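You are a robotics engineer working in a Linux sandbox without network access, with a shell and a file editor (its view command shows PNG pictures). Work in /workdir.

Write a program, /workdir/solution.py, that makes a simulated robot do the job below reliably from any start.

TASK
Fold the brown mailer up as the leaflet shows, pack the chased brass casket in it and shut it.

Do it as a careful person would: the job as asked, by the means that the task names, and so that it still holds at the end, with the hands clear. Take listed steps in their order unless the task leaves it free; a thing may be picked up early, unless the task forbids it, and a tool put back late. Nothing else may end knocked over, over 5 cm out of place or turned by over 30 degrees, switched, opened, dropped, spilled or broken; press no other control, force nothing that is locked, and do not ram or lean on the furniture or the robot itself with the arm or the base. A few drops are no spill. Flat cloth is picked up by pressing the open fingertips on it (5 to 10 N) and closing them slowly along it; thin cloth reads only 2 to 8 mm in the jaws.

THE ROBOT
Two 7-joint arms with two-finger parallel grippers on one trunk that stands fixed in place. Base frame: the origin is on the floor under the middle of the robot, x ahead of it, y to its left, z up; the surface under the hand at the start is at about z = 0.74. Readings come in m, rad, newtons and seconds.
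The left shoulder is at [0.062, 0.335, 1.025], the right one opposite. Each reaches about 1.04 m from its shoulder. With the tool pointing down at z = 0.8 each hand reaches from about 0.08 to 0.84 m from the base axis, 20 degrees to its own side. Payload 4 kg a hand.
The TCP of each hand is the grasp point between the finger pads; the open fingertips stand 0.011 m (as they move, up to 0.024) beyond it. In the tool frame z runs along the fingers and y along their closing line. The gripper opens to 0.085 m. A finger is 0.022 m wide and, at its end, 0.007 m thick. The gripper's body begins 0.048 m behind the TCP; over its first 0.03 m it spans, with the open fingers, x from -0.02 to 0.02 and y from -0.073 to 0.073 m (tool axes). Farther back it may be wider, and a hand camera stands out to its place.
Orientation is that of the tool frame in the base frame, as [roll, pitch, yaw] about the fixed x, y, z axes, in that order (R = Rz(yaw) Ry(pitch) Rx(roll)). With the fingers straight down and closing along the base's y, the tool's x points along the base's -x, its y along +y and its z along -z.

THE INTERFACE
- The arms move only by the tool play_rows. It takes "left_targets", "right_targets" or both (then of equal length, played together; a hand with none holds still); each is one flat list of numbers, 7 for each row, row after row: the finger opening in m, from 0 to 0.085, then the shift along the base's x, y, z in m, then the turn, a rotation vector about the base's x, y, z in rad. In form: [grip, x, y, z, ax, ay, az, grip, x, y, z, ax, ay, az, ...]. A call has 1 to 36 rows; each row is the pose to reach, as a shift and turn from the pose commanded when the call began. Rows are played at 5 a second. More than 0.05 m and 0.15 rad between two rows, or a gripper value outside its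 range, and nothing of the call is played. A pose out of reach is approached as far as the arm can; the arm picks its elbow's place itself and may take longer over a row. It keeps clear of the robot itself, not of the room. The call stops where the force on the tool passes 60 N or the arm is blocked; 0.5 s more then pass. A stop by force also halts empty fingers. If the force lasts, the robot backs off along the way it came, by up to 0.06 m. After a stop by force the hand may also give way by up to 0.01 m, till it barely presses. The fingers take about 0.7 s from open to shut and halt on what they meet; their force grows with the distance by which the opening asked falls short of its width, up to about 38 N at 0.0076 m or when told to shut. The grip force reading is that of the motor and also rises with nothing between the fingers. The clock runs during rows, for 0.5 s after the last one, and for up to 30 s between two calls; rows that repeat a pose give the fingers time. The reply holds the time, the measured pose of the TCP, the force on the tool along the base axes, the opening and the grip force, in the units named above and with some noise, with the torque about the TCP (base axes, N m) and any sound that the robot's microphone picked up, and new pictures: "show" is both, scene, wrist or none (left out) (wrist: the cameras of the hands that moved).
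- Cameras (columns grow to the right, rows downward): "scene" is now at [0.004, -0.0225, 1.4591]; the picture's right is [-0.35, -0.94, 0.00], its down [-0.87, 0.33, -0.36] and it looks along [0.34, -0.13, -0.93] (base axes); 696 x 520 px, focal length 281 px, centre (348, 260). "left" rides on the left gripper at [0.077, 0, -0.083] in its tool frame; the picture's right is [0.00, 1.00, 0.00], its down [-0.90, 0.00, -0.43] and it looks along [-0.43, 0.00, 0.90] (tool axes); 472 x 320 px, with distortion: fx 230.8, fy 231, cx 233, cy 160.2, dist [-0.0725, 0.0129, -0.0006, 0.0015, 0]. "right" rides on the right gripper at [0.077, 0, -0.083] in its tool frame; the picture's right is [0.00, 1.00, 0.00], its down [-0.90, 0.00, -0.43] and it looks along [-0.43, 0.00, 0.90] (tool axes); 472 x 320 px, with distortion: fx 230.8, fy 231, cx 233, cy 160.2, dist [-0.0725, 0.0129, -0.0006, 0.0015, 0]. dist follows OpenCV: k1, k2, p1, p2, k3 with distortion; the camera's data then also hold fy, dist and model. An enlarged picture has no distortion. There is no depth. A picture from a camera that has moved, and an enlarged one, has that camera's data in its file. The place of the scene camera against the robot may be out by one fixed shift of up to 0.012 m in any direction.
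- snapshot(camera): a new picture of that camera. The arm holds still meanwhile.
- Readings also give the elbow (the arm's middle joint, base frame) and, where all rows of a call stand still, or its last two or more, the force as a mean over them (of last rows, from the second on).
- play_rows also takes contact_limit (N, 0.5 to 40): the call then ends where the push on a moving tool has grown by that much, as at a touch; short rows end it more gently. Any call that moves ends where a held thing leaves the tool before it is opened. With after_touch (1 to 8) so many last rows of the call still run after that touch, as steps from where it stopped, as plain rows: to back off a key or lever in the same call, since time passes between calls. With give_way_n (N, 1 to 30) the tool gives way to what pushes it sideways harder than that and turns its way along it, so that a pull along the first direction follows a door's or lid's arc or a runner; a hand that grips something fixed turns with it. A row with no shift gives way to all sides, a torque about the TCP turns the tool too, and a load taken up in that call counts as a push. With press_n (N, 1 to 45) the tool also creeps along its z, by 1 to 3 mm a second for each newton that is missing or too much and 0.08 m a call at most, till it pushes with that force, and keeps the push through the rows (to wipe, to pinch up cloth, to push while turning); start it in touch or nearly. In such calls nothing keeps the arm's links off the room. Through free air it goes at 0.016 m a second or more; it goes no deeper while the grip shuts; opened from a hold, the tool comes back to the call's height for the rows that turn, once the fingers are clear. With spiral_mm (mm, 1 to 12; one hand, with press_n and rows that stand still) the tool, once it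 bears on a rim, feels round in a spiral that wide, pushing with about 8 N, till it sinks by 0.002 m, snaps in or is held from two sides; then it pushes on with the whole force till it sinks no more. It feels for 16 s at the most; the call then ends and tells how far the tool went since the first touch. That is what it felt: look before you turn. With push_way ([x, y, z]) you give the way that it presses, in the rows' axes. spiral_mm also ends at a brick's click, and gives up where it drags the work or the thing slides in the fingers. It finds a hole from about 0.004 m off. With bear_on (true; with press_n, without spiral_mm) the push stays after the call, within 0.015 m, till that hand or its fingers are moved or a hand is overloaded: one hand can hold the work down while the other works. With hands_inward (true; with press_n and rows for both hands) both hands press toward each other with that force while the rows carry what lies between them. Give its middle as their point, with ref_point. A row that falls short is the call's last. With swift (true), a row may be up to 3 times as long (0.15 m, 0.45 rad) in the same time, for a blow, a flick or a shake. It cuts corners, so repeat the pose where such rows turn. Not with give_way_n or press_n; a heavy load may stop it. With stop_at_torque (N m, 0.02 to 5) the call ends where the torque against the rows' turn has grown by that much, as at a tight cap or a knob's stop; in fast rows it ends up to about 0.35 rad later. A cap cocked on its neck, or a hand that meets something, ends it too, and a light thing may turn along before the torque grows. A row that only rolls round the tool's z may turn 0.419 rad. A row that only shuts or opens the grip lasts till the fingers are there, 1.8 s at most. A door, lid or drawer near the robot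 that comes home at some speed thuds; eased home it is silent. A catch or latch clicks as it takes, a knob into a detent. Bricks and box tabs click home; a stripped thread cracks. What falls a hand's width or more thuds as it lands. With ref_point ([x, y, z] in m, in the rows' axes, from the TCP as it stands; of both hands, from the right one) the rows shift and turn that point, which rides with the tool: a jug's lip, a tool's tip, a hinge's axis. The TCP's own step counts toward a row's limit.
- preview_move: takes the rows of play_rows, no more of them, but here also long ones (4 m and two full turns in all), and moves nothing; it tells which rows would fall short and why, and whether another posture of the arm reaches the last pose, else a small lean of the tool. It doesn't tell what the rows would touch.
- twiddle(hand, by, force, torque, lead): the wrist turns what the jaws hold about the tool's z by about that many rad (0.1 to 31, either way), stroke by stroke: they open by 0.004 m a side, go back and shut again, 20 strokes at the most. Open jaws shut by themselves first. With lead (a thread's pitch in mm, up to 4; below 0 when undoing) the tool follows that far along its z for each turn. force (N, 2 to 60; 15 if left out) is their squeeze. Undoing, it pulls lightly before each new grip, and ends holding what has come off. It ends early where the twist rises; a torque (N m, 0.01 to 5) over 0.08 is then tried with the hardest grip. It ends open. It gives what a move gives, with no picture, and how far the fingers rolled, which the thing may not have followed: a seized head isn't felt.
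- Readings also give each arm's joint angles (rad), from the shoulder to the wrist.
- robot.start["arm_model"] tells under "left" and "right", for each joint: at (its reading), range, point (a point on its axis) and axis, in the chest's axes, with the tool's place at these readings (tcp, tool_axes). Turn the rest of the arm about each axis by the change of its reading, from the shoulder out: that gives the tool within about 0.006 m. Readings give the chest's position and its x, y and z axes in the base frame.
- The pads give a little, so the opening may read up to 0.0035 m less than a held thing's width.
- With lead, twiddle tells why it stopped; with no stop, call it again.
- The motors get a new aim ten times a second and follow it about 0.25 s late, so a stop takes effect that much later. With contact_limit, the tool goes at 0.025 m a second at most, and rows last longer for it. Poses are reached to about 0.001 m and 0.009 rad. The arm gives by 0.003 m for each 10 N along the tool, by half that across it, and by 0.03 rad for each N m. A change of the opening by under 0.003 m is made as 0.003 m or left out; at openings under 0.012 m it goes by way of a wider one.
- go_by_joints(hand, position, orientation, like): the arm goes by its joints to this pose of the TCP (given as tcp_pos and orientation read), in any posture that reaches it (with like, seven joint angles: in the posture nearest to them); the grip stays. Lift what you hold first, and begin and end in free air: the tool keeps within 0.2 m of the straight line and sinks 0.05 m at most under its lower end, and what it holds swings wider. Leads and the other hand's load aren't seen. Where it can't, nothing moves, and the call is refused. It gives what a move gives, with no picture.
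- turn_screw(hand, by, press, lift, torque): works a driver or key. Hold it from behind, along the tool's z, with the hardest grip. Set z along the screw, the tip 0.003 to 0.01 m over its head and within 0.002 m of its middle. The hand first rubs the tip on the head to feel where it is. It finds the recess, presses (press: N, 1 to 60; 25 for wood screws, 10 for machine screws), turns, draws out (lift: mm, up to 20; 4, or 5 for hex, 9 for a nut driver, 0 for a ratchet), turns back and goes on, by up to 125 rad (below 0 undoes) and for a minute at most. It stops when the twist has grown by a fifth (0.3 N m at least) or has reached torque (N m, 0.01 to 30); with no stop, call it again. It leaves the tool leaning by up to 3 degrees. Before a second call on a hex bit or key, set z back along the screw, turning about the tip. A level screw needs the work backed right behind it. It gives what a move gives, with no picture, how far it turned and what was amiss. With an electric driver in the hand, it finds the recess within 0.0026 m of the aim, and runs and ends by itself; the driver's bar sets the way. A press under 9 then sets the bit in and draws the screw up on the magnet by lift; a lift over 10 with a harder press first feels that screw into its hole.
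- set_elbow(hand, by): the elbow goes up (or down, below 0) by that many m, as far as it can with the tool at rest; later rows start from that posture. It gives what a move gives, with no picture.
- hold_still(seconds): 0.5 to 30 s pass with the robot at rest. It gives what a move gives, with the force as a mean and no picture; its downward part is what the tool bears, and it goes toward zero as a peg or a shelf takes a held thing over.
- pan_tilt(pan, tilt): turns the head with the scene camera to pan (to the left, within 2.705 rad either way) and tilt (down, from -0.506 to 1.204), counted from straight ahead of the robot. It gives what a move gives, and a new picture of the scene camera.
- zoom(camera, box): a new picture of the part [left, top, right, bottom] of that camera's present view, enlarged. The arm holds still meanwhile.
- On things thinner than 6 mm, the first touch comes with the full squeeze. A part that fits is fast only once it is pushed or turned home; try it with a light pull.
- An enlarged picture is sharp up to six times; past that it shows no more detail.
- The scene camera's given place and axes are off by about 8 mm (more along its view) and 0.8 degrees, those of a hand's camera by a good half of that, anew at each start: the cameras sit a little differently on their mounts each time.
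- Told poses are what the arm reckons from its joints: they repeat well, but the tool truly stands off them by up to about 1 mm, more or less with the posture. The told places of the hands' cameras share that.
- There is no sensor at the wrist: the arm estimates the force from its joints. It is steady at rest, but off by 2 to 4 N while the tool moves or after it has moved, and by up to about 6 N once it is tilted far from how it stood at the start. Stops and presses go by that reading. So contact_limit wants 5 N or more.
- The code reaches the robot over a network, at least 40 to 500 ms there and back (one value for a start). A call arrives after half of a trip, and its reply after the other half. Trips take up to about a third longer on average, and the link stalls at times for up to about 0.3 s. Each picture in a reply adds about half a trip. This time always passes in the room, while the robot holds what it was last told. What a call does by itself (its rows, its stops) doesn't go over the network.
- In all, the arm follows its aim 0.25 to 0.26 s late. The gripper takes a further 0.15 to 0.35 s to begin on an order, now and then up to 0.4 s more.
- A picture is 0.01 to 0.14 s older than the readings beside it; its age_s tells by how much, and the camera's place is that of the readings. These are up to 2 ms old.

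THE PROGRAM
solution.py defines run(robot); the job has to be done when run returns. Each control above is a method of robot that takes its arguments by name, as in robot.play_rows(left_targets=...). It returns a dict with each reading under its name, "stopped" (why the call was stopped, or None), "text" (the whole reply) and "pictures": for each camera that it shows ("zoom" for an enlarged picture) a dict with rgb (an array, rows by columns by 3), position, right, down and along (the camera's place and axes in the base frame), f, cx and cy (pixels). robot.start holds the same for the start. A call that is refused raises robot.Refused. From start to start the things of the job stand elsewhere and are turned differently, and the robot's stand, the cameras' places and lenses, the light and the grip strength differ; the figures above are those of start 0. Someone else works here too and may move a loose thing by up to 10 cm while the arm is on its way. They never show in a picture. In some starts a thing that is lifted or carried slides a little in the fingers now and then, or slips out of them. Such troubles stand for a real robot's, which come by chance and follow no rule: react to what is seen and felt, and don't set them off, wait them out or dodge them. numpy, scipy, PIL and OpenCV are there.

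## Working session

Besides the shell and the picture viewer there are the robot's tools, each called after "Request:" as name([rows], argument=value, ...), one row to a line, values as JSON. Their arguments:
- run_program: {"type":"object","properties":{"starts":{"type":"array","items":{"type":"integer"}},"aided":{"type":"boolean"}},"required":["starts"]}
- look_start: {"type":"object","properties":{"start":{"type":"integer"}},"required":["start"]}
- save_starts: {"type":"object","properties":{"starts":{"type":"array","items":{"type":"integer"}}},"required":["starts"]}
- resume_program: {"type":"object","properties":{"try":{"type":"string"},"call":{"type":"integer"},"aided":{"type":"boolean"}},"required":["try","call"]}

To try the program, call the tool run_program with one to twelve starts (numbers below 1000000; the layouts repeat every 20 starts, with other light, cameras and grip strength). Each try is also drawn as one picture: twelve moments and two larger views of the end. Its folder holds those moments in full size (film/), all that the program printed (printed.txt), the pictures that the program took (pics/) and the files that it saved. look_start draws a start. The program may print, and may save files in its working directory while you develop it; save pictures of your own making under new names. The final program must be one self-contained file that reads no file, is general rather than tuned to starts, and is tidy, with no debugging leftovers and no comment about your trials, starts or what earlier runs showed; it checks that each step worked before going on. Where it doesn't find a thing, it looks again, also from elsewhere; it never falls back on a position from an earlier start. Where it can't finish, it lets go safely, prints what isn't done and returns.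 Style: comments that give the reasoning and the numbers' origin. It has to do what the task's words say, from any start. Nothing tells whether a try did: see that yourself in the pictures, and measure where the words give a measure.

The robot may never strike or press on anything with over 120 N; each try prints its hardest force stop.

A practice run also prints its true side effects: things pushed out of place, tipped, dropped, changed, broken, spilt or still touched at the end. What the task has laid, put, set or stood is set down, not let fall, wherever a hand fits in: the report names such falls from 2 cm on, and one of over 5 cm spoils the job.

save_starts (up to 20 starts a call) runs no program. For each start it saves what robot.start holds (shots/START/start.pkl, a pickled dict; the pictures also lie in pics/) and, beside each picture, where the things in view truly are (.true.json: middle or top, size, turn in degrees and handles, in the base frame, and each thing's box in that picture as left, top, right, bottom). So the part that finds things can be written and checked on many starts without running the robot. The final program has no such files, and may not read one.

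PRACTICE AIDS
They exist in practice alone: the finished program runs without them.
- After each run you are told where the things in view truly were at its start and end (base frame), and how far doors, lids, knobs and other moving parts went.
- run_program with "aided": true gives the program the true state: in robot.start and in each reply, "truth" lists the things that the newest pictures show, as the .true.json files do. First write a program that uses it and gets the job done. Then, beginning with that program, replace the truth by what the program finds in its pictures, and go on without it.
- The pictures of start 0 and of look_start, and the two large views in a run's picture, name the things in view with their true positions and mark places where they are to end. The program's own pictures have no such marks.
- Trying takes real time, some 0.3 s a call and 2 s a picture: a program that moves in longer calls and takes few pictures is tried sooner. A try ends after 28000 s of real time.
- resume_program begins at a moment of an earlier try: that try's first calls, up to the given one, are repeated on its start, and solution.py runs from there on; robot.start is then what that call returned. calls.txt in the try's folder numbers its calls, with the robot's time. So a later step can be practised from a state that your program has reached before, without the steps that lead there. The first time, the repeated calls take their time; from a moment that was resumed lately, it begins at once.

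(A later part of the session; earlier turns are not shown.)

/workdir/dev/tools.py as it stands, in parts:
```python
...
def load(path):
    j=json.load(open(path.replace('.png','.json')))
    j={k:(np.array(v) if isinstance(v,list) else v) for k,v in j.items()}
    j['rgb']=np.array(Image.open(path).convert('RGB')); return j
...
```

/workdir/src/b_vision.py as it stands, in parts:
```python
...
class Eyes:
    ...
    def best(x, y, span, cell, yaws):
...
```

```bash
cd /workdir; sed -n 1,380p src/c_job.py
```

```text
# ---------------------------------------------------------------- how fingers meet card

LID_ROW = (57, 104.5, 50)        # back wall, lid and tuck flap, from crease to crease
SIDE_ROW = (57, 7, 56.4)         # outer wall, wall top and inner wall
LID_HINGE = np.array([0, 54.7, 58.4])    # once the walls stand


def chain(lengths, folds, short=0.0):
    """Where a row of hinged panels ends (r, w), less short mm, and the slope of its last panel."""
    slopes = np.cumsum(folds)
    return (0, CARD / 2) + polar(slopes) @ lengths - short * polar(slopes[-1]), slopes[-1]


def touching(point, normal, R, depth=18):
    """Where the shut fingertips are when their last depth mm lie on a panel through this point."""
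    corners = np.array([(x, y * (7 + z / 5), -z) for x in (-11, 11) for y in (-1, 1) for z in (0, depth)])
    return point + normal * (CARD / 2 - min(corners @ R.T @ normal))


def lid_axes(rise):
    """The way along a lid that has risen so far from shut, and the normal of its inner face."""
    return np.array([0, -cos(rise), sin(rise)]), np.array([0, -sin(rise), -cos(rise)])


class Section:
    """The upright plane across a crease of the base: r runs outward from it and w up.
    The fingers close along r, and a positive lean takes the wrist outward."""

    def __init__(self, box, crease, out, roll):
        self.box, self.crease, self.out, self.roll = box, np.r_[crease, 0], np.r_[out, 0], roll

    def tips(self, q, lean, opening=0.0):
        R = turn(np.cross(EZ, self.out), lean) @ down(self.roll)
        return self.box.tip(self.crease + q[0] * self.out + q[1] * EZ, R, opening)

    def pad(self, q, lean):
        """The outer finger of the half open hand, with the end of its pad at q."""
        return self.tips(q - 25 * polar(-lean), lean, 50)

    def under(self, edge, slope, lean, depth):
        """That pad bears the edge of a panel with this slope, depth mm up from the fingertip."""
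        return self.pad(edge - depth * polar(max(slope, 90 - lean)) + CARD / 2 * polar(slope - 90), lean)


# ---------------------------------------------------------------- the job

class Job:
    """Creased card keeps about 0.62 of the angle at which it is held for some seconds, less 4 degrees.
    So each flap is folded well past where it has to stay, while the other hand pins the card."""

    def __init__(self, robot):
        self.arms = Arms(robot)
        self.eyes = Eyes(self.arms)
        self.shape = Shape()
        self.state = np.zeros(len(self.shape.names) + 2)
        self.table = self.casket = None
        self.pins = {}

    @property
    def box(self):
        return Frame(*self.state[:3])

    def fold(self, name):
        return self.state[self.shape.index(name)]

    def rise(self):
        return 180 - self.fold("back wall") - self.fold("lid")

    # ------------------------------------------------------------ looking

    def corners(self, state, margin):
        """Points round the mailer that a picture of it should cover."""
        points = self.shape.world(self.shape.placed(state), self.shape.owner, self.shape.points)
        return (points[::4, None] + margin * np.array([EX, -EX, EY, -EY])).reshape(-1, 3)

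    def overview(self):
        return self.eyes.view("scene", np.array([(x, y, TABLE) for x in (130, 870) for y in (-520, 420)]))

    def survey(self):
        """Finds the blank, sets the cameras right on it, and notes what lies round it."""
        front = Frame(430, -110, -90)
        aside = {s: front.tip((s * 300, 0, 235), down(-s * 30), 85) for s in HAND}
        for s, hand in HAND.items():
            self.arms.repose(hand, aside[s], POSTURE[s])
        self.eyes.turn_head(-0.2, 1.1)
        self.state[:3] = front.place
        self.state = search_place(self.shape, self.state, self.overview(), 260, 180)
        # Seen from two rolls of a wrist the blank must lie in one place; that fixes both it and the cameras.
        views = [self.eyes.view("scene", self.corners(self.state, 40))]
        for s, hand in HAND.items():
            for roll, place in ((0, (0, -30, 230)), (90, (s * 50, 20, 230))):
                self.arms.move(hand, [front.tip(place, down(-s * roll), 85)])
                views.append(self.eyes.view(hand, self.corners(self.state, 40)))
            self.arms.move(hand, [aside[s]])
        slack = np.r_[30, 30, 5, np.zeros(len(self.state) - 3)]
        self.state = refine(self.shape, self.state, views, slack, self.eyes.errors, (16, 12, 8, 6, 4, 2.5, 1.5, 1.2, 1.2))
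        view = self.overview()
        self.table = Table(view, self.box)
        self.casket = find_casket(view, (450, 50), 380)

    def look(self, expected=None, slack=3):
        """Fits the mailer to what the three cameras show, starting from the folds expected."""
        self.park(*(s for s in HAND if s not in self.pins))
        state, slacks = self.state.copy(), np.r_[slack, slack, slack, np.where(abs(self.state[3:]) > 3, 5, 0.5)]
        for name, angle in (expected or {}).items():
            state[self.shape.index(name)], slacks[self.shape.index(name)] = angle, 10
        views = [self.eyes.view(camera, self.corners(state, 25 + slack)) for camera in self.eyes.errors]
        self.state = self.fit(state, [view for view in views if view], slacks)

    def fit(self, state, views, slacks):
        if slacks[0] > 10:
            state = search_place(self.shape, state, views[0], 60, 20)
        return refine(self.shape, state, views, slacks)

    # ------------------------------------------------------------ hands that wait or hold

    def park(self, *sides):
        """Straight up and out to the side, where the hand's camera has the mailer before it."""
        paths = {}
        for s in sides:
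            hand, level = HAND[s], Frame(*self.state[:2], -90)
            if self.pins.pop(s, None):
                self.arms.lift(hand)
            here, rest = self.arms.sent[hand], level.tip((s * 210, -20, 150), down(-s * 25, right=s * 8))
            if np.linalg.norm(rest.tip - here.tip) > 15:
                paths[hand] = [here.moved(EZ * max(0, TABLE + 110 - here.tip[2])), rest]
        if paths:
            self.arms.go(paths)

    def pin(self, s, u, v, R):
        """Shut fingers bear on the card and stay; it slides under about 0.45 of their force."""
        if -s in self.pins:
            self.park(-s)
        if self.pins.get(s) == (u, v):
            return
        if s in self.pins:
            self.park(s)
        hand, box = HAND[s], self.box
        self.arms.move(hand, [box.tip((u, v, w), R) for w in (110, 12)])
        self.pins[s] = (u, v)
        self.arms.move(hand, [box.tip((u, v, -3), R)], 3, contact_limit=6)
        self.arms.press(hand, 37, bear_on=True)

    def pin_base(self, s):
        self.pin(s, s * 25, -5, down(right=s * 11))

    # ------------------------------------------------------------ making room

    def casket_gap(self, points):
        if self.casket is None:
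            return np.inf
        outside = np.maximum(abs(self.casket.local(points)[:, :2]) - CASKET[:2] / 2, 0)
        return np.linalg.norm(outside, axis=1).min()

    def first_place(self):
        """Square to the robot: front wall on the table, room for a hand behind the tuck flap and,
        also once it is pushed back, beside the left wall."""
        def cost(place):
            box = Frame(*place)
            behind = self.table.clearance(box.world([(u, 266, 0) for u in range(-70, 51, 10)]))
            beside = self.casket_gap(box.world([(-217, v, 0) for v in range(-60, 180, 10)]))
            lacks = 85 - self.table.inside(box.origin), 58 - behind, 50 - beside
            return 10 * np.maximum(lacks, 0).sum() + abs(place[0] - 360) + abs(place[1] + 130)

        return np.array(min(((x, y, -90.0) for x in range(315, 440, 5) for y in range(-220, -70, 5)), key=cost))

    def next_place(self, goal):
        """One stroke toward the goal that takes the blank no nearer to the leaflet or the casket."""
        here = self.state[:3]

        def gap(place):
            outline = Frame(*place).world(self.shape.points)
            return min(self.table.clearance(outline), self.casket_gap(outline), 20)

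        def cost(stroke):
            lost = gap(here) - min(gap(here + t * stroke) for t in (0.25, 0.5, 0.75, 1))
            return np.linalg.norm((goal - here - stroke) * (1, 1, 2)) + 20 * max(lost - 1, 0)

        whole = np.clip(goal - here, (-60, -60, -22), (60, 60, 22))
        parts = np.stack(np.meshgrid(*[(1, 0.5, 0)] * 3), -1).reshape(-1, 3)[:-1]
        return here + min(whole * parts, key=cost)

    def slide(self):
        """Two fingertips on the outer walls draw the flat blank to its first place."""
        arms, gain = self.arms, 1.3         # they slip on it, so they go further than it has to
        for _ in range(10):
            here, goal = self.state[:3].copy(), self.first_place()
            if max(abs(goal - here) / (7, 12, 2.5)) < 1:
                return
            stroke = gain * (self.next_place(goal) - here)

            def fingers(part, w):
                box = Frame(*(here + part * stroke))
                return {s: Frame(*box.world((s * 122, 0, 0))[:2], -90).tip((0, 0, w), down()) for s in HAND}

            n = int(max(np.linalg.norm(stroke[:2]) / 8, abs(stroke[2]) / 3)) + 1
            arms.go({HAND[s]: [fingers(0, w)[s] for w in (80, 10)] for s in HAND})
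            arms.go({HAND[s]: [fingers(0, 2.5)[s]] for s in HAND}, 4)
            parts = np.r_[0, 0, 0, np.linspace(0, 1, n + 1), 1]
            arms.go({HAND[s]: [fingers(t, 2.5)[s] for t in parts] for s in HAND}, press_n=7, push_way=[0, 0, -1])
            arms.lift(*HAND.values())
            self.state[:3] = here + stroke / gain
            self.look(slack=30)
        raise Setback("the blank does not slide to where there is room")

    # ------------------------------------------------------------ front and back wall

    def raise_edge(self, hand, cut, lengths, folds):
        """No finger gets under flat card, but a pad pressed against its edge takes it up by friction,
        and it then stays a little raised. Ends on the table outside it; gives the table's height."""
        arms, edge = self.arms, sum(lengths)
        arms.move(hand, [cut.pad((edge + 7, w), 7) for w in (100, 6)])
        arms.move(hand, [cut.pad((edge + 7, -4), 7)], 2, contact_limit=5)
        floor = arms.sent[hand].tip[2] - cut.pad((0, 0), 7).tip[2]
        arms.move(hand, [cut.pad((edge - 4, floor), 7)], 2, press_n=4, push_way=[0, 0, -1])
        arc = [chain(lengths, t * np.array(folds))[0] + (-4, floor - CARD / 2) for t in np.linspace(0, 1, 19)[1:] ** 1.3]
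        arms.move(hand, [cut.pad(q, 7) for q in arc + arc[-1:] * 5])
        arms.move(hand, [cut.pad((edge + 7, w), 12) for w in (arc[-1][1] - 5, 10, floor + 1.7)], 12)
        return floor

    def break_front(self):
        """The front wall is too short to be raised by friction. So it is held flat and the rest of the
        blank is tipped up by the lid's long lever, which leaves that wall standing 16 degrees off the table."""
        arms, cut = self.arms, Section(self.box, (0, 54), (0, 1), -90)

        def bearing(base, wall, lid, tuck, lean, depth, inward):
            edge, slope = chain((108, *LID_ROW), (base, wall, lid, tuck))
            return cut.under(edge - (108 + inward, 0), slope, lean, depth)

        self.pin(-1, 0, -62, down(front=25))
        floor = self.raise_edge("right", cut, LID_ROW, (11, 20, 8))
        arms.move("right", [cut.pad((sum(LID_ROW) - 7, floor + 1.5), 12)], 3)
        keys = [(0, 0, 5, 0, 12, 14, 4), (0, 12, 20, 9, 25, 14, 3), (10, 12, 20, 5, 25, 22, 0),
                (25, 12, 20, 3, 22, 27, 0), (44, 12, 20, 3, 15, 27, 0)]
        arms.move("right", [bearing(*k) for k in blend(keys, 8)[1:]], 15)
        arms.wait(3)
        keys = [(30, 8, 15, 3, 15, 25, 0), (18, 4, 10, 0, 10, 15, 0), (15, 3, 10, 0, 5, 0, -20)]
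        arms.move("right", [bearing(*k) for k in keys], 20)
        arms.move("left", [self.box.tip((0, -62, 25), down(front=25))], 3)
        arms.resync("left")
        del self.pins[-1]
        self.look({"front wall": 16, "lid": 6, "tuck": 1})

    def overfold(self, hand, cut, start, end):
        """Shut fingers push a wall over. Past 150 degrees its ears would meet the side panels and bend back."""
        def behind(a):
            return cut.tips((0, CARD / 2) + 48 * polar(a) + (CARD / 2 + 7 * abs(sin(a + 25))) * polar(a - 90), 25)

        self.arms.move(hand, [behind(a) for a in np.linspace(start, end, 16)], 8)
        self.arms.insist(hand, behind(end))
        self.arms.wait(8)
        self.arms.move(hand, [behind(a) for a in np.linspace(end, 65, 8)[1:]], 12)

    def back_wall(self):
        """A finger goes under the raised tuck flap and brings up the row of panels, then pushes the wall itself.
        The lid meets the pinning hand and so comes to lean back, out of the way."""
        arms, cut = self.arms, Section(self.box, (0, 54), (0, 1), -90)

        def bearing(lid):
            folds = np.interp(lid, (13, 20, 35, 55), (0, 12, 30, 62)), lid, np.interp(lid, (13, 20, 55), (0, 9, 10))
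            edge, slope = chain(LID_ROW, folds)
            return cut.under(edge - (np.interp(lid, (15, 35), (4, 0)), 0), slope, 25, np.interp(lid, (15, 35), (25, 27)))

        self.pin(-1, 0, -20, down(front=25))
        arms.move("right", [cut.pad((220, 110), 7)])
        arms.move("right", [cut.pad((220, 8), 15), cut.pad((216, 3), 25)], 25)
        arms.move("right", [cut.pad((195, 3), 25)], 4, contact_limit=5)
        arms.move("right", [bearing(lid) for lid in [*np.linspace(13, 55, 28)] + [55] * 5], 15)
        arms.move("right", [cut.pad(190 * polar(80), 20), cut.pad(232 * polar(68), 10),
                            cut.tips((191, 190), 5), cut.tips((196, 45), 15)], 25)
        arms.move("right", [cut.tips((126, 35), 25), cut.tips((76, 35), 25)], 15)
        self.overfold("right", cut, 55, 143)
        arms.move("right", [cut.tips((116, 45), 25), cut.tips((146, 150), 10), self.box.tip((230, 150, 200), down(-90))])
        self.park(1)
        self.park(-1)
        self.look({"back wall": 77, "lid": -16, "left back ear": -6, "right back ear": -6})

    def push_back(self):
        """With the lid up there is room behind: two fingers push the back wall on to where the arms reach well."""
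        box, R, far = self.box, down(front=15), SECOND_X - self.state[0]
        self.arms.move("left", [box.tip((0, 0, 110), R), box.tip((0, 0, 40), R),
                                box.tip((0, 10, 30), R, 80), box.tip((0, 30, 8), R, 80)])
        self.arms.move("left", [box.tip((0, 42 + far, 8), R, 80)], 8)
        self.arms.move("left", [box.tip((0, 10 + far, 20), R, 80), box.tip((0, far - 10, 100), down(), 50)])
        self.state[:2] = box.world((0, far, 0))[:2]
        self.look({"back wall": 73}, slack=8)

    def front_wall(self):
        arms, box = self.arms, self.box
        cut = Section(box, (-45, -54), (0, -1), 90)
        arms.move("left", [box.tip((-100, -110, 120), down()), cut.tips((75, 100), 10)])
        self.pin(1, -10, 18, down(right=30))
        arms.move("left", [cut.tips((72, 9), 20)], 20)
        self.overfold("left", cut, 20, 148)
        arms.move("left", [cut.tips((50, 60), 15), cut.tips((50, 120), 10), box.tip((-160, -100, 150), down())])
        self.park(-1, 1)
        self.look({"front wall": 85, "left front ear": -9, "right front ear": -9})

    # ------------------------------------------------------------ ears

    def ear(self, s, e):
        """Shut fingers swing an ear in to 144 degrees; its wall gives a little on the way."""
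        arms, hand, box, name = self.arms, HAND[s], self.box, f"{HAND[s]} {END[e]} ear"
        R, first, wall = down(front=8, right=s * 16), self.fold(name), self.fold(f"{END[e]} wall")

        def behind(a, gap=0):
            slope = np.interp(a, (first, 60, 110, 150), (wall, 0.3 * wall + 57, 76, 70))
            up, inward = np.array([0, e * cos(slope), sin(slope)]), np.array([0, -e * sin(slope), cos(slope)])
            along, normal = s * cos(a) * EX + sin(a) * inward, s * sin(a) * EX - cos(a) * inward
            point = (s * 90, e * 54, CARD / 2) + 28 * up + np.interp(a, (0, 95, 145), (44, 27, 36)) * along
            return touching(point, normal, R) + gap * normal

        self.pin_base(-s)
        way = [(s * 172, e * 40, 80), (s * 165, *behind(first, 6)[1:]), behind(first, 5)]
        arms.move(hand, [box.tip(p, R) for p in way])
        arms.move(hand, [box.tip(behind(a), R) for a in (*np.linspace(first, 90, 14), *np.linspace(90, 144, 8))], 12)
        arms.wait(3.5)
        way = [behind(a) for a in np.linspace(144, 65, 7)[1:]] + [(s * 170, e * 20, 70)]
        arms.move(hand, [box.tip(p, R) for p in way], 15)
        self.look({name: 81, f"{END[e]} wall": 73})

    def hold_wall(self, s, e, upright):
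        """Pinches an ear and by it draws its wall upright; the wall's crease has a band of friction and stays."""
        hand, box = HAND[s], self.box
        wall, ear = self.fold(f"{END[e]} wall"), self.fold(f"{HAND[s]} {END[e]} ear")

        def grip(slope, a, opening, height=36):
            up, inward = np.array([0, e * cos(slope), sin(slope)]), np.array([0, -e * sin(slope), cos(slope)])
            point = (s * (90 + 30 * cos(a)), e * 54, CARD / 2) + height * up + 30 * inward
            return box.tip(point, down(front=e * (slope - 80)), opening)

        self.arms.move(hand, [grip(wall, ear, 25, 100)])
        self.arms.move(hand, [grip(wall, ear, 25)], 20)
        self.pinch(hand)
        self.arms.move(hand, [grip(*k, 0) for k in blend([(wall, ear), (upright, 88)], 7)] + [grip(upright, 88, 0)] * 5)
        self.pins[s] = "ear"

    def pinch(self, hand):
        if not 1.5 < self.arms.grip(hand, 0) < 5.5:
            raise Setback("the fingers did not shut on one layer of card")

    def let_go(self, s):
        here = self.arms.sent[HAND[s]].opened(22)
        self.arms.move(HAND[s], [here] * 3 + [here.moved(here.R[:, 2] * -45)], 20)
        self.pins.pop(s, None)

    # ------------------------------------------------------------ side walls

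    def raise_side(self, s):
        """Scoops up the inner wall, pinches it and pulls the outer wall upright, which breaks that crease."""
        arms, hand, cut = self.arms, HAND[s], Section(self.box, (s * 93, 0), (s, 0), 0)

        def end(root, slope, short=0):
            return chain(SIDE_ROW, (root, (slope - root) / 2, (slope - root) / 2), short)[0]

        def grip(root, opening=0):
            slope = np.interp(root, (10, 93), (75, 108))
            return cut.tips(end(root, slope, 22), 90 - slope, opening)

        self.pin_base(-s)
        self.raise_edge(hand, cut, SIDE_ROW, (8, 24, 24))
        arms.move(hand, [cut.under(end(3, 20), 20, 14, 20)], 4)
        arms.move(hand, [cut.under(end(*k), k[1], 15, 22) for k in blend([(3, 20), (10, 75)], 13)], 10)
        arms.move(hand, [grip(10, 12), grip(10)], 6)
        self.pinch(hand)
        arms.move(hand, [grip(root) for root in np.linspace(10, 93, 20)], 10)
        arms.wait(3)
        arms.move(hand, [grip(root) for root in np.linspace(93, 62, 6)], 10)
        arms.move(hand, [grip(62, 30)] * 3 + [grip(62, 30).moved(40 * EZ)])
        self.look({f"{hand} outer wall": 49, f"{hand} wall top": 15, f"{hand} inner wall": 12})

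    def roll_side(self, s):
        """Rolls the inner wall over the ears and down: first with shut fingers, as an open one would curl,
        then between the fingers, the outer one as a die, which drives the tabs along the base to their slots."""
        arms, hand, box = self.arms, HAND[s], self.box
        cut = Section(box, (s * 93, 0), (s, 0), 0)

        def on_inner_wall(root, slope, r):
```

```bash
cd /workdir; sed -n 378,580p src/c_job.py; cat src/z_dev.py; cat dev/b.sh dev/d.sh; cat dev/vt.py
```

```text
        cut = Section(box, (s * 93, 0), (s, 0), 0)

        def on_inner_wall(root, slope, r):
            return chain((*SIDE_ROW[:2], r), (root, (slope - root) / 2, (slope - root) / 2))[0]

        def behind(root, slope, r, gap=0):
            (out, w), normal = on_inner_wall(root, slope, r), np.array([s * sin(slope), 0, -cos(slope)])
            R = down(right=s * 15)
            return box.tip(touching(np.array([s * (93 + out), 0, w]), normal, R, 12) + gap * normal, R)

        def die(root, slope, lean, r, gap, slack):
            across, normal, outside = polar(-lean), polar(slope - 90), polar(root - 90)
            inner = on_inner_wall(root, slope, r) + (CARD / 2 + gap + 6 * max(0, normal @ across)) * normal
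            opening = across @ (chain(SIDE_ROW[:1], (root,))[0] - inner) + CARD / 2
            if slope > 165:
                opening = max(opening, (CARD / 2 - outside @ (inner - (0, CARD / 2))) / (outside @ across))
            opening = max(opening + slack, 0)
            return cut.tips(inner + across * opening / 2, lean, opening)

        start = behind(49, 75, 40, 8)
        arms.move(hand, [start.moved(50 * EZ), start])
        keys = [(49, 75, 40), (88, 115, 38), (91, 160, 40), (91, 200, 44), (90, 228, 48)]
        arms.move(hand, [behind(*k) for k in blend(keys, 7)[1:]], 12)
        arms.wait(3.5)
        arms.move(hand, [behind(88, 195, 42), behind(75, 165, 42), behind(60, 135, 42), behind(55, 120, 42, 10)], 12)
        keys = [(50, 128, 25, 46, 10, 15), (65, 165, 28, 48, 0, 5), (80, 185, 28, 48, 0, 0), (88, 200, 25, 48, 0, 0),
                (89, 220, 18, 50, 0, 0), (89, 240, 10, 50, 0, 0), (89, 252, 4, 50, 0, 0)]
        arms.move(hand, [die(*keys[0])])
        arms.move(hand, [die(*k) for k in blend(keys, 5)[1:]], 10)
        for _ in range(3):
            arms.move(hand, [cut.tips((-7, 10), 0)] * 2 + [cut.tips((-4, 10), 0)] * 4)
            thick = arms.opening(hand)
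            if thick < 12:      # outer wall, ear and inner wall read 9 mm together
                break
            arms.move(hand, [cut.tips((1.4 - thick / 2, 3), 0)], 2)
            arms.move(hand, [cut.tips((-2.6 - thick / 2, 10), 0, thick + 8)] * 3)
        arms.move(hand, [cut.tips((-3.5, 12), 0, 30)] * 4 + [cut.tips((-3.5, 100), 0, 30)])
        self.look({f"{hand} outer wall": 90, f"{hand} wall top": 76, f"{hand} inner wall": 103,
                   f"{hand} back ear": 90, f"{hand} front ear": 90})

    def seat_side(self, s, v):
        """A firm push on the wall's top sends its two tabs home; each clicks."""
        hand, box = HAND[s], self.box
        self.arms.move(hand, [box.tip((s * 89.5, v, w), down()) for w in (100, 68)])
        self.arms.move(hand, [box.tip((s * 89.5, v, 54), down())], 2, contact_limit=6)
        self.arms.press(hand, 35, rows=8)
        self.arms.lift(hand)
        self.look({f"{hand} wall top": 92, f"{hand} inner wall": 87, "front wall": 88, "back wall": 89})

    # ------------------------------------------------------------ the lid's flaps

    def wing(self, s):
        """A pinch from above twists the wing in; shut fingers then lay it flat on the lid, which gives way
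        and so comes to lean further back."""
        arms, hand, box, rise = self.arms, HAND[s], self.box, self.rise()
        root, R = LID_HINGE + s * 82 * EX, down(front=8, right=s * 16)

        def grip(a, opening=0, gap=0):
            up, inward = lid_axes(rise)
            along = s * cos(a) * EX + sin(a) * inward
            z = -cos(25) * up - sin(25) * along
            return box.tip(root + 60 * up + 30 * along - gap * z, aim(z, -along), opening)

        def behind(a, give, gap=0):
            up, inward = lid_axes(rise + give)
            along, normal = s * cos(a) * EX + sin(a) * inward, s * sin(a) * EX - cos(a) * inward
            return box.tip(touching(root + 55 * up + 34 * along, normal, R) + gap * normal, R)

        self.pin_base(-s)
        arms.move(hand, [box.tip((s * 160, 60, 190), down(-s * 80)), grip(0, 30, 60), grip(0, 30)])
        self.pinch(hand)
        arms.move(hand, [grip(a) for a in np.linspace(0, 122, 19)[1:]])
        arms.wait(4)
        arms.move(hand, [grip(a) for a in np.linspace(122, 72, 8)[1:]] + [grip(72, 25)] * 3 + [grip(72, 25, 60)])
        clear = box.tip((s * 150, 25, 170), R)
        arms.move(hand, [box.tip((s * 160, 30, 190), down(-s * 80)), clear, behind(70, 0, 25), behind(70, 0, 3)])
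        arms.move(hand, [behind(*k) for k in blend([(70, 0), (100, 2), (125, 13), (150, 27), (172, 38)], 5)[1:]], 12)
        arms.wait(5)
        arms.move(hand, [behind(150, 24), behind(125, 12), behind(100, 5), behind(85, 5, 15), clear], 15)
        self.look({f"{hand} wing": 102, "lid": self.fold("lid") - 8})

    def tuck(self):
        """Twisted to 100 degrees only, the flap springs back to 56: inside it then presses on the front wall,
        which holds the lid shut. The wrist goes the long way round, as its last joint ends short of the other."""
        arms, box, rise = self.arms, self.box, self.rise()

        def grip(rise, a, opening=0, gap=0):
            along = lid_axes(rise - a)[0]
            point = LID_HINGE + 35 * EX + LID_ROW[1] * lid_axes(rise)[0] + (22 + gap) * along
            return box.tip(point, aim(-along, EX), opening)

        way = [box.tip((150 - 38 * k, 20 + 27 * k, 250), down(-90 * k), 50) for k in (0.5, 1, 2, 3)]
        self.pin_base(-1)
        arms.move("right", way + [grip(rise, 20, 50, 45), grip(rise, 20, 50)])
        self.pinch("right")
        arms.move("right", [grip(*k) for k in blend([(rise, 20), (125, 50), (135, 100)], 8)[1:]])
        arms.wait(4)
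        arms.move("right", [grip(*k) for k in blend([(135, 100), (120, 58)], 6)[1:]]
                  + [grip(120, 58, 30)] * 3 + [grip(120, 58, 30, 50)])
        arms.move("right", [box.tip((200 - 40 * k, 17 * k, 230 + 10 * k), down(-90 * k)) for k in (3, 2, 1)])
        self.park(1, -1)
        self.look({"tuck": 56})

    # ------------------------------------------------------------ packing and shutting

    def pack(self):
        """The left hand takes the casket by its long sides and brings it in over the front, clear of the wings."""
        arms, box = self.arms, self.box
        self.casket = find_casket(self.overview(), (450, 50), 380)

        def over(frame, place, opening):
            """The fingertips stand so high when they hold the casket."""
            return frame.tip(place, down(90), CASKET[1]).opened(opening)

        def squared(casket):
            return Frame(*casket.place[:2], box.place[2] + wrap(casket.place[2] - box.place[2], 180))

        casket = squared(self.casket)
        arms.move("left", [over(casket, (0, 0, 110), 80)])
        view = self.eyes.view("left", casket.world([(u, v, 30) for u in (-110, 110) for v in (-110, 110)]))
        casket = squared(find_casket(view, casket.place, 30))
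        arms.move("left", [over(casket, (0, 0, 60), 80), over(casket, (0, 0, 14), 80)], 20)
        arms.grip("left", 40, 5)
        arms.move("left", [over(casket, (0, 0, 30), 40), over(box, (-175, -50, 30), 40)], 20, holding=True)
        way = (-170, -50, 88), (-40, -40, 88), (0, -6, 88), (0, -6, 25)
        arms.move("left", [over(box, p, 40) for p in way], 20, holding=True)
        arms.move("left", [over(box, (0, -6, 12), 40)], 3, holding=True, contact_limit=5)
        here = arms.sent["left"].opened(64)
        arms.move("left", [here] * 4 + [here.moved(70 * EZ), over(box, (-40, -45, 100), 64), over(box, (-170, -50, 110), 64)], 20)
        self.look()

    def shut(self):
        """One fingertip on the tuck flap brings the lid down, folds the flap on and steers it in behind the
        front wall, while the other hand stands behind the mailer as a stop."""
        arms, box, rise, tuck = self.arms, self.box, self.rise(), self.fold("tuck")

        def behind(rise, a, r, lean, gap=0):
            along, inward = lid_axes(rise - a)
            point, R = LID_HINGE + LID_ROW[1] * lid_axes(rise)[0] + r * along, down(front=lean)
            return box.tip(touching(point, -inward, R, 8) - gap * inward, R)

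        start = behind(rise, tuck, 42, 0, 12)
        arms.move("right", [box.tip((170, 0, 240), down(-25)), box.tip((60, 110, 240), down()), start.moved(40 * EZ), start])
        keys = [(rise, tuck, 42, 0, 12), (rise - 3, tuck + 3, 42, 0, 0), (108, 68, 42, 0, 0), (95, 76, 40, 0, 0),
                (70, 78, 38, 5, 0), (45, 80, 36, 12, 0)]
        arms.move("right", [behind(*k) for k in blend(keys, 5)[1:]], 15)
        way = [box.tip((-200, 40, 120), down(90))] + [box.tip(p, down(180), 50) for p in ((-170, 110, 110), (-20, 110, 95))]
        arms.move("left", way + [box.tip((0, 85, 26), down(180), 50)])
        arms.move("left", [box.tip((0, 66, 26), down(180), 50)], 4)
        arms.move("right", [behind(*k) for k in blend([(45, 80, 36, 12), (24, 82, 34, 15)], 4)[1:]], 8)
        arms.wait(5)
        keys = [(24, 82, 34), (33, 92, 33), (33, 102, 32), (33, 110, 32), (27, 110, 32), (21, 106, 32)]
        arms.move("right", [behind(*k, 15) for k in blend(keys, 4)[1:]], 8)
        arms.go({"left": [box.tip((0, 90, 30), down(180), 50)] + way[::-1],
                 "right": [box.tip((0, -85, w), down(front=15)) for w in (70, 125)]}, 25)
        self.look({"lid": 70, "tuck": 104})

    def press_lid(self):
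        arms, box = self.arms, self.box
        arms.move("right", [box.tip((0, -30, 135), down())])
        arms.move("right", [box.tip(LID_HINGE + 85 * lid_axes(a)[0] + (0, 5, 2), down()) for a in (26, 20, 14, 8, 4)], 10)
        arms.press("right", 20, rows=25)
        arms.lift("right", by=40)
        self.look({"lid": 91, "tuck": 90})

    def steps(self):
        yield self.survey,
        yield self.slide,
        yield self.break_front,
        yield self.back_wall,
        yield self.push_back,
        yield self.front_wall,
        for s in (-1, 1):
            for e in END:
                yield self.ear, s, e
        yield self.first_side,
        yield self.roll_side, 1
        yield self.let_go, -1
        yield self.look,
        yield self.seat_side, 1, -22
        yield self.raise_side, -1
        yield self.roll_side, -1
        yield self.seat_side, -1, 0
        yield self.wing, -1
        yield self.wing, 1
        yield self.tuck,
        yield self.pack,
        yield self.shut,
        yield self.press_lid,

    def first_side(self):
        self.hold_wall(1, -1, 93)
        self.let_go(1)
        self.look({"front wall": 86})
        self.raise_side(1)
        self.park(-1)
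        self.hold_wall(-1, 1, 91)
        self.look({"back wall": 91, "left back ear": 88})


SECOND_X = 460
POSTURE = {1: [-1.09, 0.57, -1.34, 1.77, 0.58, 1.28, 2.22], -1: [0.22, 0.28, -0.17, 1.74, 0.05, 1.13, 2.21]}


import pickle, time, traceback
np.set_printoptions(precision=1, suppress=True, linewidth=250)
def log(*a):
    with open('log.txt', 'a') as f: print(*a, file=f)
def short(n): return ''.join(w[0] for w in n.replace('wing', 'lid wing').replace('tuck', 'tuck flap').split()).upper()
class Spy:
    """counts calls, keeps the truth"""
    def __init__(s, robot):
        s.r = robot; s.start = robot.start; s.Refused = robot.Refused; s.n = 0; s.T = {}; s.age = {}; s.note(robot.start); s.job = None; s.rec = []
    def note(s, r):
        for t in r.get('truth') or []:
            k = t['name'].replace('brown mailer ', '').replace('lid wing', 'wing').replace('tuck flap', 'tuck'); s.T[k] = t; s.age[k] = s.n
    def __getattr__(s, name):
        def f(**k):
            s.n += 1; r = getattr(s.r, name)(**k); s.note(r)
            if name == 'zoom': s.rec.append(dict(name=k['camera'], pic={**r['pictures']['zoom'], 'rgb': cv2.imencode('.png', r['pictures']['zoom']['rgb'])[1]}, reply={a: b for a, b in s.job.arms.reply.items() if a not in ('pictures', 'truth', 'arm_model')}))
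            elif name != 'pan_tilt':
                hs = [h for h in ('left', 'right') if h + '_targets' in k or k.get('hand') == h]; X = s.job.box; ex = ' | '.join(l[:130] for l in r['text'].split('\n') if l and not l.startswith(('time_s', 'left_', 'right_', 'chest', 'head pan', 'left joints', 'right joints', 'stops so')))
                with open('detail.txt', 'a') as o:
                    print(s.n, f"{r['time_s']:.0f}", name[:4], *[f"{h[0]} {X.local(Arms.measured(type('A', (Arms,), dict(reply=r, __init__=lambda s: None))(), h).tip)} o{r[h + '_opening'] * 1000:.1f} F{np.array(r[h + '_force']) @ X.R}" for h in hs], '|', s.angles(), '|', (s.pose() - X.place if s.T else ''), s.T.get('brown mailer', {}).get('tilt'), ex, file=o)
            return r
        return f
    def angles(s): return ' '.join(f"{short(n)}={t['now']:.0f}" for n, t in sorted(s.T.items()) if abs(t.get('now', 0)) >= 3 and s.age[n] == s.n)
    def pose(s):
        m = s.T['brown mailer']; A = [(0, 0)]; Q = [m['centre'][:2]]; last = s.age['brown mailer']
        piv = {'back wall': (0, 54), 'front wall': (0, -54), 'right outer wall': (93.1, 0), 'left outer wall': (-93.1, 0)}
        for sd, k in (('right', 1), ('left', -1)):
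            if abs(s.T.get(sd + ' outer wall', {}).get('now', 9)) < 2: piv.update({sd + ' wall top': (k * 150.2, 0), sd + ' inner wall': (k * 157, 0)})
        for n, p in piv.items():
            if s.age.get(n, -9) >= last and 'pivot' in s.T[n]: A.append(p); Q.append(s.T[n]['pivot'][:2])
        if len(A) < 3: return np.array([m['centre'][0] * 1000, m['centre'][1] * 1000, m['yaw']])
        A = np.array(A) @ [1, 1j]; Q = np.array(Q) @ [1, 1j] * 1000
        k = np.sum((Q - Q.mean()) * np.conj(A - A.mean())); k /= abs(k); c = Q.mean() - k * A.mean()
        return np.array([c.real, c.imag, np.degrees(np.angle(k))])
class Dev(Job):
    def true_state(self):
        spy = self.arms.robot; x = self.state.copy(); x[:3] = spy.pose()
        for n in self.shape.names[1:]:
            if n in spy.T: x[self.shape.index(n)] = spy.T[n].get('now', 0)
        return x
    def report(self, prior=None, slacks=None):
        spy = self.arms.robot; self.k = getattr(self, 'k', 0) + 1
        tr = self.true_state() if spy.T else None
        pickle.dump(dict(stage=self.stage, views=spy.rec, prior=prior, slacks=slacks, est=self.state, truth=tr, errors=self.eyes.errors, T=spy.T, fresh={n: spy.n - a for n, a in spy.age.items()}, call=spy.n), open(f'look{self.k:02d}.pkl', 'wb')); spy.rec = []
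        r = self.arms.reply; head = f"{self.k} c{spy.n} t{r['time_s']:.0f} {self.stage} {self.state[:3]}"
        if tr is None: return log(head, *[f'{short(n)}={self.fold(n):.0f}' for n in self.shape.names[1:] if abs(self.fold(n)) > 3])
        e = self.state - tr
        log(head, 'err', e[:3], *[f'{short(n)}={tr[i]:.0f}{e[i]:+.0f}' for n in self.shape.names[1:] for i in [self.shape.index(n)] if abs(e[i]) > 3 or (prior is not None and slacks[i] >= 10)], 'clicks' * bool(self.arms.clicks), self.arms.clicks or '')
        if CHEAT: self.state = np.where(abs(e) > np.r_[1.5, 1.5, 1, np.full(len(e) - 3, 3)], tr, self.state)
    def survey(self):
        super().survey(); self.report(); k = self.arms.robot.T.get('chased brass casket')
        log('  edge', self.table.edge, 'casket', self.casket and self.casket.place, k and (k['centre'], k['yaw']), 'goal', self.first_place())
    def fit(self, state, views, slacks):
        self.state = super().fit(state, views, slacks); self.report(state, slacks); return self.state
def run(robot):
    spy = Spy(robot); job = spy.job = Dev(spy)
    try:
        for f, *a in job.steps():
            job.stage = f.__name__ + ''.join(f'{x:+d}' for x in a)
            with open('detail.txt', 'a') as o: print('#', job.stage, np.round(job.arms.reply['left_joint angles'], 2).tolist(), np.round(job.arms.reply['right_joint angles'], 2).tolist(), file=o)
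            f(*a)
        job.arms.wait(10); job.look(); log('DONE')
    except Exception:
        log('FAILED', job.stage, spy.n, traceback.format_exc()[-400:])
CHEAT = True
#!/bin/bash
cd /workdir; cat "$@" > solution.py; python3 -c "import ast;ast.parse(open('solution.py').read())"
#!/bin/bash
# d.sh RUN STAGE [filter of angle names to drop]
awk -v s="$2" '/^#/{p=($2==s)} p' /workdir/runs/$1/detail.txt | sed -E "s/ (${3:-ZZ})=-?[0-9]+//g; s/ +/ /g; s/\[ /[/g" | cut -c1-${4:-190}
import pickle,sys,time,glob
from PIL import Image
for f in ('a_base','b_vision'): exec(open(f'/workdir/src/{f}.py').read())
np.set_printoptions(precision=2,suppress=True,linewidth=200)
class FakeArms(Arms):
    def __init__(s,reply): s.reply=reply
def mkview(v): return View(v['name'],v['pic'],arm_spheres(FakeArms(v['reply']),v['name']))
S=Shape()
def draw(view,state,z=2):
    im=np.uint8(np.clip(np.exp(view.log)-8,0,255)); im=cv2.resize(im,None,fx=z,fy=z,interpolation=cv2.INTER_CUBIC)
    ch,_,p,a=S.edges(state,view)
    for q,c in zip(view.project(p),S.crease[ch]): cv2.circle(im,tuple(np.int32((q*z+(z-1)/2)*16)),16,(0,255,255) if c else (0,255,0),-1,cv2.LINE_AA,4)
    return im
def tile(ims,cols,out='/workdir/pics/m.png'):
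    W=max(i.shape[1] for i in ims); H=max(i.shape[0] for i in ims); M=np.zeros((H*((len(ims)+cols-1)//cols),W*cols,3),np.uint8)
    for k,i in enumerate(ims): M[k//cols*H:k//cols*H+i.shape[0],k%cols*W:k%cols*W+i.shape[1]]=i
    Image.fromarray(M).save(out)
def truepose(T):
    m=T['brown mailer']; A=[(0,0)]; Q=[m['centre'][:2]]
    ref={'back wall':(0,82.6),'front wall':(0,-82.6),'lid':(0,163.4),'tuck flap':(0,240.6),'right inner wall':(185,0),'left inner wall':(-185,0),'right wall top':(153.8,0),'left wall top':(-153.8,0),'right outer wall':(122,0),'left outer wall':(-122,0),
       'right back ear':(113.4,81.1),'left back ear':(-113.4,81.1),'right front ear':(113.4,-81.1),'left front ear':(-113.4,-81.1),'right lid wing':(102.8,164),'left lid wing':(-102.8,164)}
    for n,r in ref.items():
        if 'brown mailer '+n in T: A.append(r); Q.append(T['brown mailer '+n]['centre'][:2])
    A=np.array(A)@[1,1j]; Q=np.array(Q)@[1,1j]*1000
    k=np.sum((Q-Q.mean())*np.conj(A-A.mean())); k/=abs(k); c=Q.mean()-k*A.mean()
    return np.array([c.real,c.imag,np.degrees(np.angle(k))])
```

```bash
cd /workdir; for r in 0 8 17; do echo "== $r"; dev/d.sh 044_start$r roll_side+1 'L[A-Z]*|BW|TF' 200; done; cat runs/044_start0/log.txt | cut -c1-200 | head -24
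```

```text
== 0
# roll_side+1 [0.68, 0.83, -0.27, 1.5, 0.51, 0.78, 1.91] [-0.9, 0.58, -1.03, 1.87, 0.42, 0.98, 2.41]
179 374 play r [162.1 0.5 83.9] o0.0 F[-0.2 -1. -0.4] | RFE=86 RIW=4 ROW=48 RWT=21 | [-0.2 -1.5 0.2] 0 
180 380 play r [48.9 0. 30.8] o0.0 F[-2.2 -0.3 3.3] | FW=85 RBE=90 RFE=90 RIW=67 ROW=90 RWT=69 | [-1.8 -1.6 -0.6] 0 
181 384 hold | FW=85 RBE=90 RFE=89 RIW=67 ROW=89 RWT=70 | [-1.7 -1.6 -0.2] 0 
182 387 play r [119.9 -0.1 99.6] o0.0 F[-1.6 0.1 -1.4] | RBE=88 RFE=86 RIW=36 ROW=50 RWT=39 | [-1.1 -0.8 -0.3] 0 
183 389 play r [137.3 0.4 86.1] o54.0 F[-0.5 -0.7 1. ] | RBE=88 RFE=86 RIW=36 ROW=50 RWT=39 | [-0.7 -1.5 -0. ] 0 
184 396 play r [83.5 -0.1 12. ] o23.1 F[2.4 -1.9 3.1] | FW=85 RBE=90 RFE=89 RIW=90 ROW=89 RWT=74 | [-0.8 -0.4 -0.1] 0 
185 398 play r [90.4 -0.1 10.3] o9.2 F[2.2 -0.7 1.3] | FW=85 RBE=90 RFE=90 RIW=111 ROW=90 RWT=69 | [-0.8 -0.4 -0.1] 0 
186 401 play r [88.9 0.4 99.1] o30.0 F[0.7 -0.3 0.3] | RBE=88 RFE=86 RIW=58 ROW=51 RWT=41 | [1.2 -2.5 1.3] 0 
187 403 play r [207.8 -32.4 150. ] o0.0 F[-0.2 0.8 -0.2] | FW=85 RIW=58 RWT=41 | [1.1 -2.2 1.2] 0 
== 8
# roll_side+1 [0.64, 0.81, -0.27, 1.54, 0.52, 0.74, 1.94] [-0.83, 0.53, -0.95, 1.89, 0.35, 0.94, 2.45]
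172 366 play r [160.5 0.6 84.2] o0.0 F[3.6 0.3 3.6] | RFE=82 RIW=14 ROW=33 RWT=33 | [-1.6 1.4 0.3] 0 
173 372 play r [46.3 -0.2 30. ] o0.0 F[-1. 0.7 2. ] | FW=83 RBE=90 RFE=90 RIW=70 ROW=90 RWT=68 | [-2.2 1.7 -0.2] 0 
174 376 hold | FW=83 RBE=90 RFE=90 RIW=70 ROW=90 RWT=68 | [-2.7 1.4 -0.3] 0 
175 379 play r [117.4 0. 98.7] o0.0 F[0. 0.5 0.1] | RBE=88 RFE=82 RIW=39 ROW=51 RWT=38 | [-2. 1. 0.2] 0 
176 381 play r [135.6 0.1 84.9] o54.1 F[0.1 0.9 -0.2] | RBE=88 RFE=82 RIW=39 ROW=51 RWT=38 | [-2. 1.2 0.2] 0 
177 388 play r [81.2 -0.2 10.9] o23.7 F[3. -0.8 -1.6] | FW=82 RBE=89 RFE=89 RIW=96 ROW=89 RWT=67 | [-2.7 1.9 -0.3] 0 
178 390 play r [88.4 -0.2 8.9] o9.3 F[2.7 -2.2 0.3] | FW=82 RBE=90 RFE=90 RIW=112 ROW=90 RWT=68 | [-2.8 2. -0.1] 0 
179 392 play r [88.4 -0.1 99.4] o30.1 F[1.7 -0.1 -0.7] | RBE=88 RFE=82 RIW=59 ROW=51 RWT=39 | [0. -0.6 1.4] 1 
180 394 play r [207.5 -26.1 149. ] o0.0 F[0. 0.3 -0.8] | FW=82 RIW=59 RWT=39 | [0. -0.6 1.5] 0 
== 17
# roll_side+1 [0.59, 0.81, -0.35, 1.56, 0.6, 0.76, 1.86] [-0.81, 0.53, -0.95, 1.89, 0.35, 0.95, 2.42]
164 408 play r [162.6 -0.4 84.4] o0.0 F[-0.8 -0.6 0.1] | RFE=84 RIW=3 ROW=48 RWT=22 | [0.3 -0.7 0.6] 0 
165 414 play r [48.6 0.2 30.9] o0.0 F[-2.4 -0.7 5. ] | FW=85 RBE=90 RFE=90 RIW=39 ROW=90 RWT=95 | [-0.8 0.2 0. ] 0 
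166 419 hold | FW=86 RBE=90 RFE=89 RIW=37 ROW=90 RWT=97 | [-0.6 -0.1 0.2] 0 
167 422 play r [120.2 0. 99.2] o0.0 F[-2.1 -1.3 -1.6] | RBE=86 RFE=84 RIW=19 ROW=51 RWT=55 | [0. -0.7 0.5] 0 
168 424 play r [137.4 0.9 85.7] o53.6 F[-0.7 -0. 0.2] | RBE=86 RFE=84 RIW=19 ROW=51 RWT=55 | [0. -0.5 0.5] 0 
169 432 play r [82.2 0.4 12.7] o24.8 F[0.9 -1. 2.9] | FW=86 RBE=89 RFE=90 RIW=63 ROW=89 RWT=97 | [0. 0.2 0.5] 0 
170 434 play r [90.5 1.3 13.4] o9.5 F[-0.6 -1.7 8.2] | FW=86 RBE=90 RFE=90 RIW=109 ROW=90 RWT=71 | [0.4 -0.1 0.6] 0 
171 436 play r [90.2 0.1 100.6] o30.1 F[-1.7 -1.3 -2.3] | RBE=90 RFE=89 RIW=100 ROW=90 RWT=79 | [0. -0.3 0.5] 0 
172 439 play r [208.7 -36.2 150.2] o0.0 F[0.9 -1. -0.8] | FW=86 RIW=99 RWT=80 | [0. -0.3 0.5] 0 
1 c16 t25 survey [ 385.2 -174.8  -41.6] err [ 0.5 -0.1  0.5]  
  edge 236.0 casket [476.  147.5   5. ] ([0.482, 0.148, 0.756], -176.0) goal [ 355. -150.  -90.]
2 c24 t37 slide [ 356.2 -149.4  -61.2] err [ 0.7 -0.4  0.4]  
3 c32 t49 slide [ 355.  -150.   -80.5] err [ 0.3 -0.2  0.4]  
4 c40 t59 slide [ 354.7 -150.2  -87.8] err [ 0.1 -0.2  0.3]  
5 c57 t104 break_front [ 355.2 -150.6  -88. ] err [ 0.6 -0.3  0.3] FW=17-0 L=6-0 TF=1-0  
6 c79 t162 back_wall [ 354.9 -150.6  -87.9] err [0.2 0.4 0.4] BW=81+1 L=-15-2 RBE=-4+1 LBE=-4+2  
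7 c86 t174 push_back [ 458.1 -148.9  -87.6] err [0.1 0.8 0.3] BW=72-0  
8 c103 t214 front_wall [ 459.6 -148.4  -87.9] err [-0.3  0.6  0.4] FW=87-1 RFE=-12+1 LFE=-12-0  
9 c114 t239 ear-1+1 [ 460.  -148.5  -87.8] err [0.  0.5 0.4] BW=72-1 LBE=82+0  
10 c122 t257 ear-1-1 [ 460.9 -148.6  -87.7] err [0.8 0.4 0.4] FW=76-1 LFE=85-0  
11 c135 t285 ear+1+1 [ 460.3 -148.8  -87.6] err [-0.7  1.2  0.6] BW=69-0 RBE=81+1  
12 c143 t303 ear+1-1 [ 460.4 -149.5  -87.6] err [-0.7  0.8  0.5] FW=75-0 RFE=86+0  
13 c152 t317 first_side [ 461.5 -150.5  -87.4] err [-0.4  1.2  0.4] FW=87-1  
14 c169 t356 first_side [ 462.4 -154.5  -88.1] err [0.3 0.  0.2] ROW=49+1 RWT=20-4 RIW=4+6  
15 c178 t370 first_side [ 464.8 -154.4  -86.4] err [0.8 1.4 0. ] BW=92+1 RBE=81+7 LBE=88-1  
16 c190 t403 roll_side+1 [ 467.  -154.9  -85. ] err [1.  1.8 0.2] RBE=88+1 RFE=86+0 ROW=51+39 RWT=41+36 RIW=58+50  
17 c195 t408 look [ 467.1 -156.   -84.8] err [1.1 0.8 0.2] L=-16-3 RBE=81+4  
18 c203 t420 seat_side+1-22 [ 467.2 -156.3  -84.6] err [1.2 0.5 0.4] FW=85-1 BW=81+1 L=-16-3 ROW=50-7 RWT=41+49 RIW=58+28  
19 c223 t465 raise_side-1 [ 467.8 -154.   -84.3] err [0.4 1.  0.4] ROW=34+16 RWT=46-4 RIW=70-11 LOW=49+1 LWT=21-6 LIW=5+4  
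20 c235 t498 roll_side-1 [ 467.4 -154.7  -84.1] err [-0.4  0.3  0.6] L=-16-4 LBE=82+7 LFE=85+0 LOW=51+41 LWT=39+38 LIW=60+43  
21 c243 t509 seat_side-1+0 [ 467.8 -154.5  -84.1] err [-0.2  0.5  0.4] FW=84+1 BW=81+1 RWT=46-4 LWT=43+43 LIW=60+19  
22 c256 t551 wing-1 [ 467.  -154.   -83.6] err [-0.4  0.  -0. ] BW=61+9 L=-18-8 ROW=32+6 RWT=43+7 RIW=62+9 LFE=85-3 LLW=72+30  
FAILED wing+1 262  60, 190), down(-s * 80)), grip(0, 30, 60), grip(0, 30)])
```

```bash
cd /workdir
cat > dev/res.py <<'E'
# res.py RUN CALL : writes src/z_state.py with what a resumed program needs
import sys,glob,pickle,json,numpy as np
run,call=sys.argv[1],int(sys.argv[2]); best=None
for r in run.split(','):
    for f in sorted(glob.glob(f'/workdir/runs/{r}/look*.pkl')):
        d=pickle.load(open(f,'rb'))
        if d['call']<=call: best=d
w=best.get('wide')
if not w:
    w={}
    for f in sorted(glob.glob(f'/workdir/runs/{run.split(",")[0]}/pics/*.json')):
        j=json.load(open(f))
        for c in ('scene','left','right'):
            if f.endswith(f'_{c}.json') and 'position' in j: w[c]=j
w={c:{k:(np.asarray(v).tolist()) for k,v in j.items() if k in ('position','right','down','along','f','cx','cy')} for c,j in w.items()}
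st=best['truth'] if best['truth'] is not None else best['est']
open('/workdir/src/z_state.py','w').write(f"\nRESUME = dict(call={call}, state={np.round(st,2).tolist()}, errors={ {c:np.round(e,3).tolist() for c,e in best['errors'].items()} }, wide={w})\n")
print(best['stage'],best['call'],list(w))
E
ls runs/044_start0/pics | head -12; ls runs/044_start0; cat runs/044_start0/pics/000_left.json; cat runs/044_start0/pics/*scene.json | head -40; sed -n 183,190p runs/044_start0/calls.txt | cut -c1-150
```

```text
000_left.json
000_left.png
000_right.json
000_right.png
000_scene.json
000_scene.png
003_scene.json
003_scene.png
004_zoom.json
004_zoom.png
005_zoom.json
005_zoom.png
calls.txt
detail.txt
film
film.png
log.txt
look01.pkl
look02.pkl
look03.pkl
look04.pkl
look05.pkl
look06.pkl
look07.pkl
look08.pkl
look09.pkl
look10.pkl
look11.pkl
look12.pkl
look13.pkl
look14.pkl
look15.pkl
look16.pkl
look17.pkl
look18.pkl
look19.pkl
look20.pkl
look21.pkl
look22.pkl
pics
printed.txt
solution.py
{"position": [0.4613, 0.0712, 1.1403], "right": [0.0011, 1.0, -0.0001], "down": [0.9027, -0.001, 0.4304], "along": [0.4304, -0.0005, -0.9027], "f": 230.8, "cx": 233.0, "cy": 160.2, "fy": 231.0, "dist": [-0.0725, 0.0129, -0.0006, 0.0015, 0], "model": "radial", "age_s": 0.04}{"position": [0.004, -0.0225, 1.4591], "right": [-0.351, -0.9364, 0.0], "down": [-0.8728, 0.3271, -0.3624], "along": [0.3393, -0.1272, -0.932], "f": 281.3, "cx": 348.0, "cy": 260.0, "age_s": 0.046}{"position": [0.0159, -0.0146, 1.466], "right": [-0.199, -0.98, 0.0], "down": [-0.8732, 0.1773, -0.4539], "along": [0.4448, -0.0903, -0.8911], "f": 281.3, "cx": 348.0, "cy": 260.0, "age_s": 0.022}183 389.1 s play_rows
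184 396.4 s play_rows
185 398.4 s play_rows
186 401.2 s play_rows
187 402.9 s play_rows
188 403.1 s zoom
189 403.4 s zoom
190 403.7 s zoom
```

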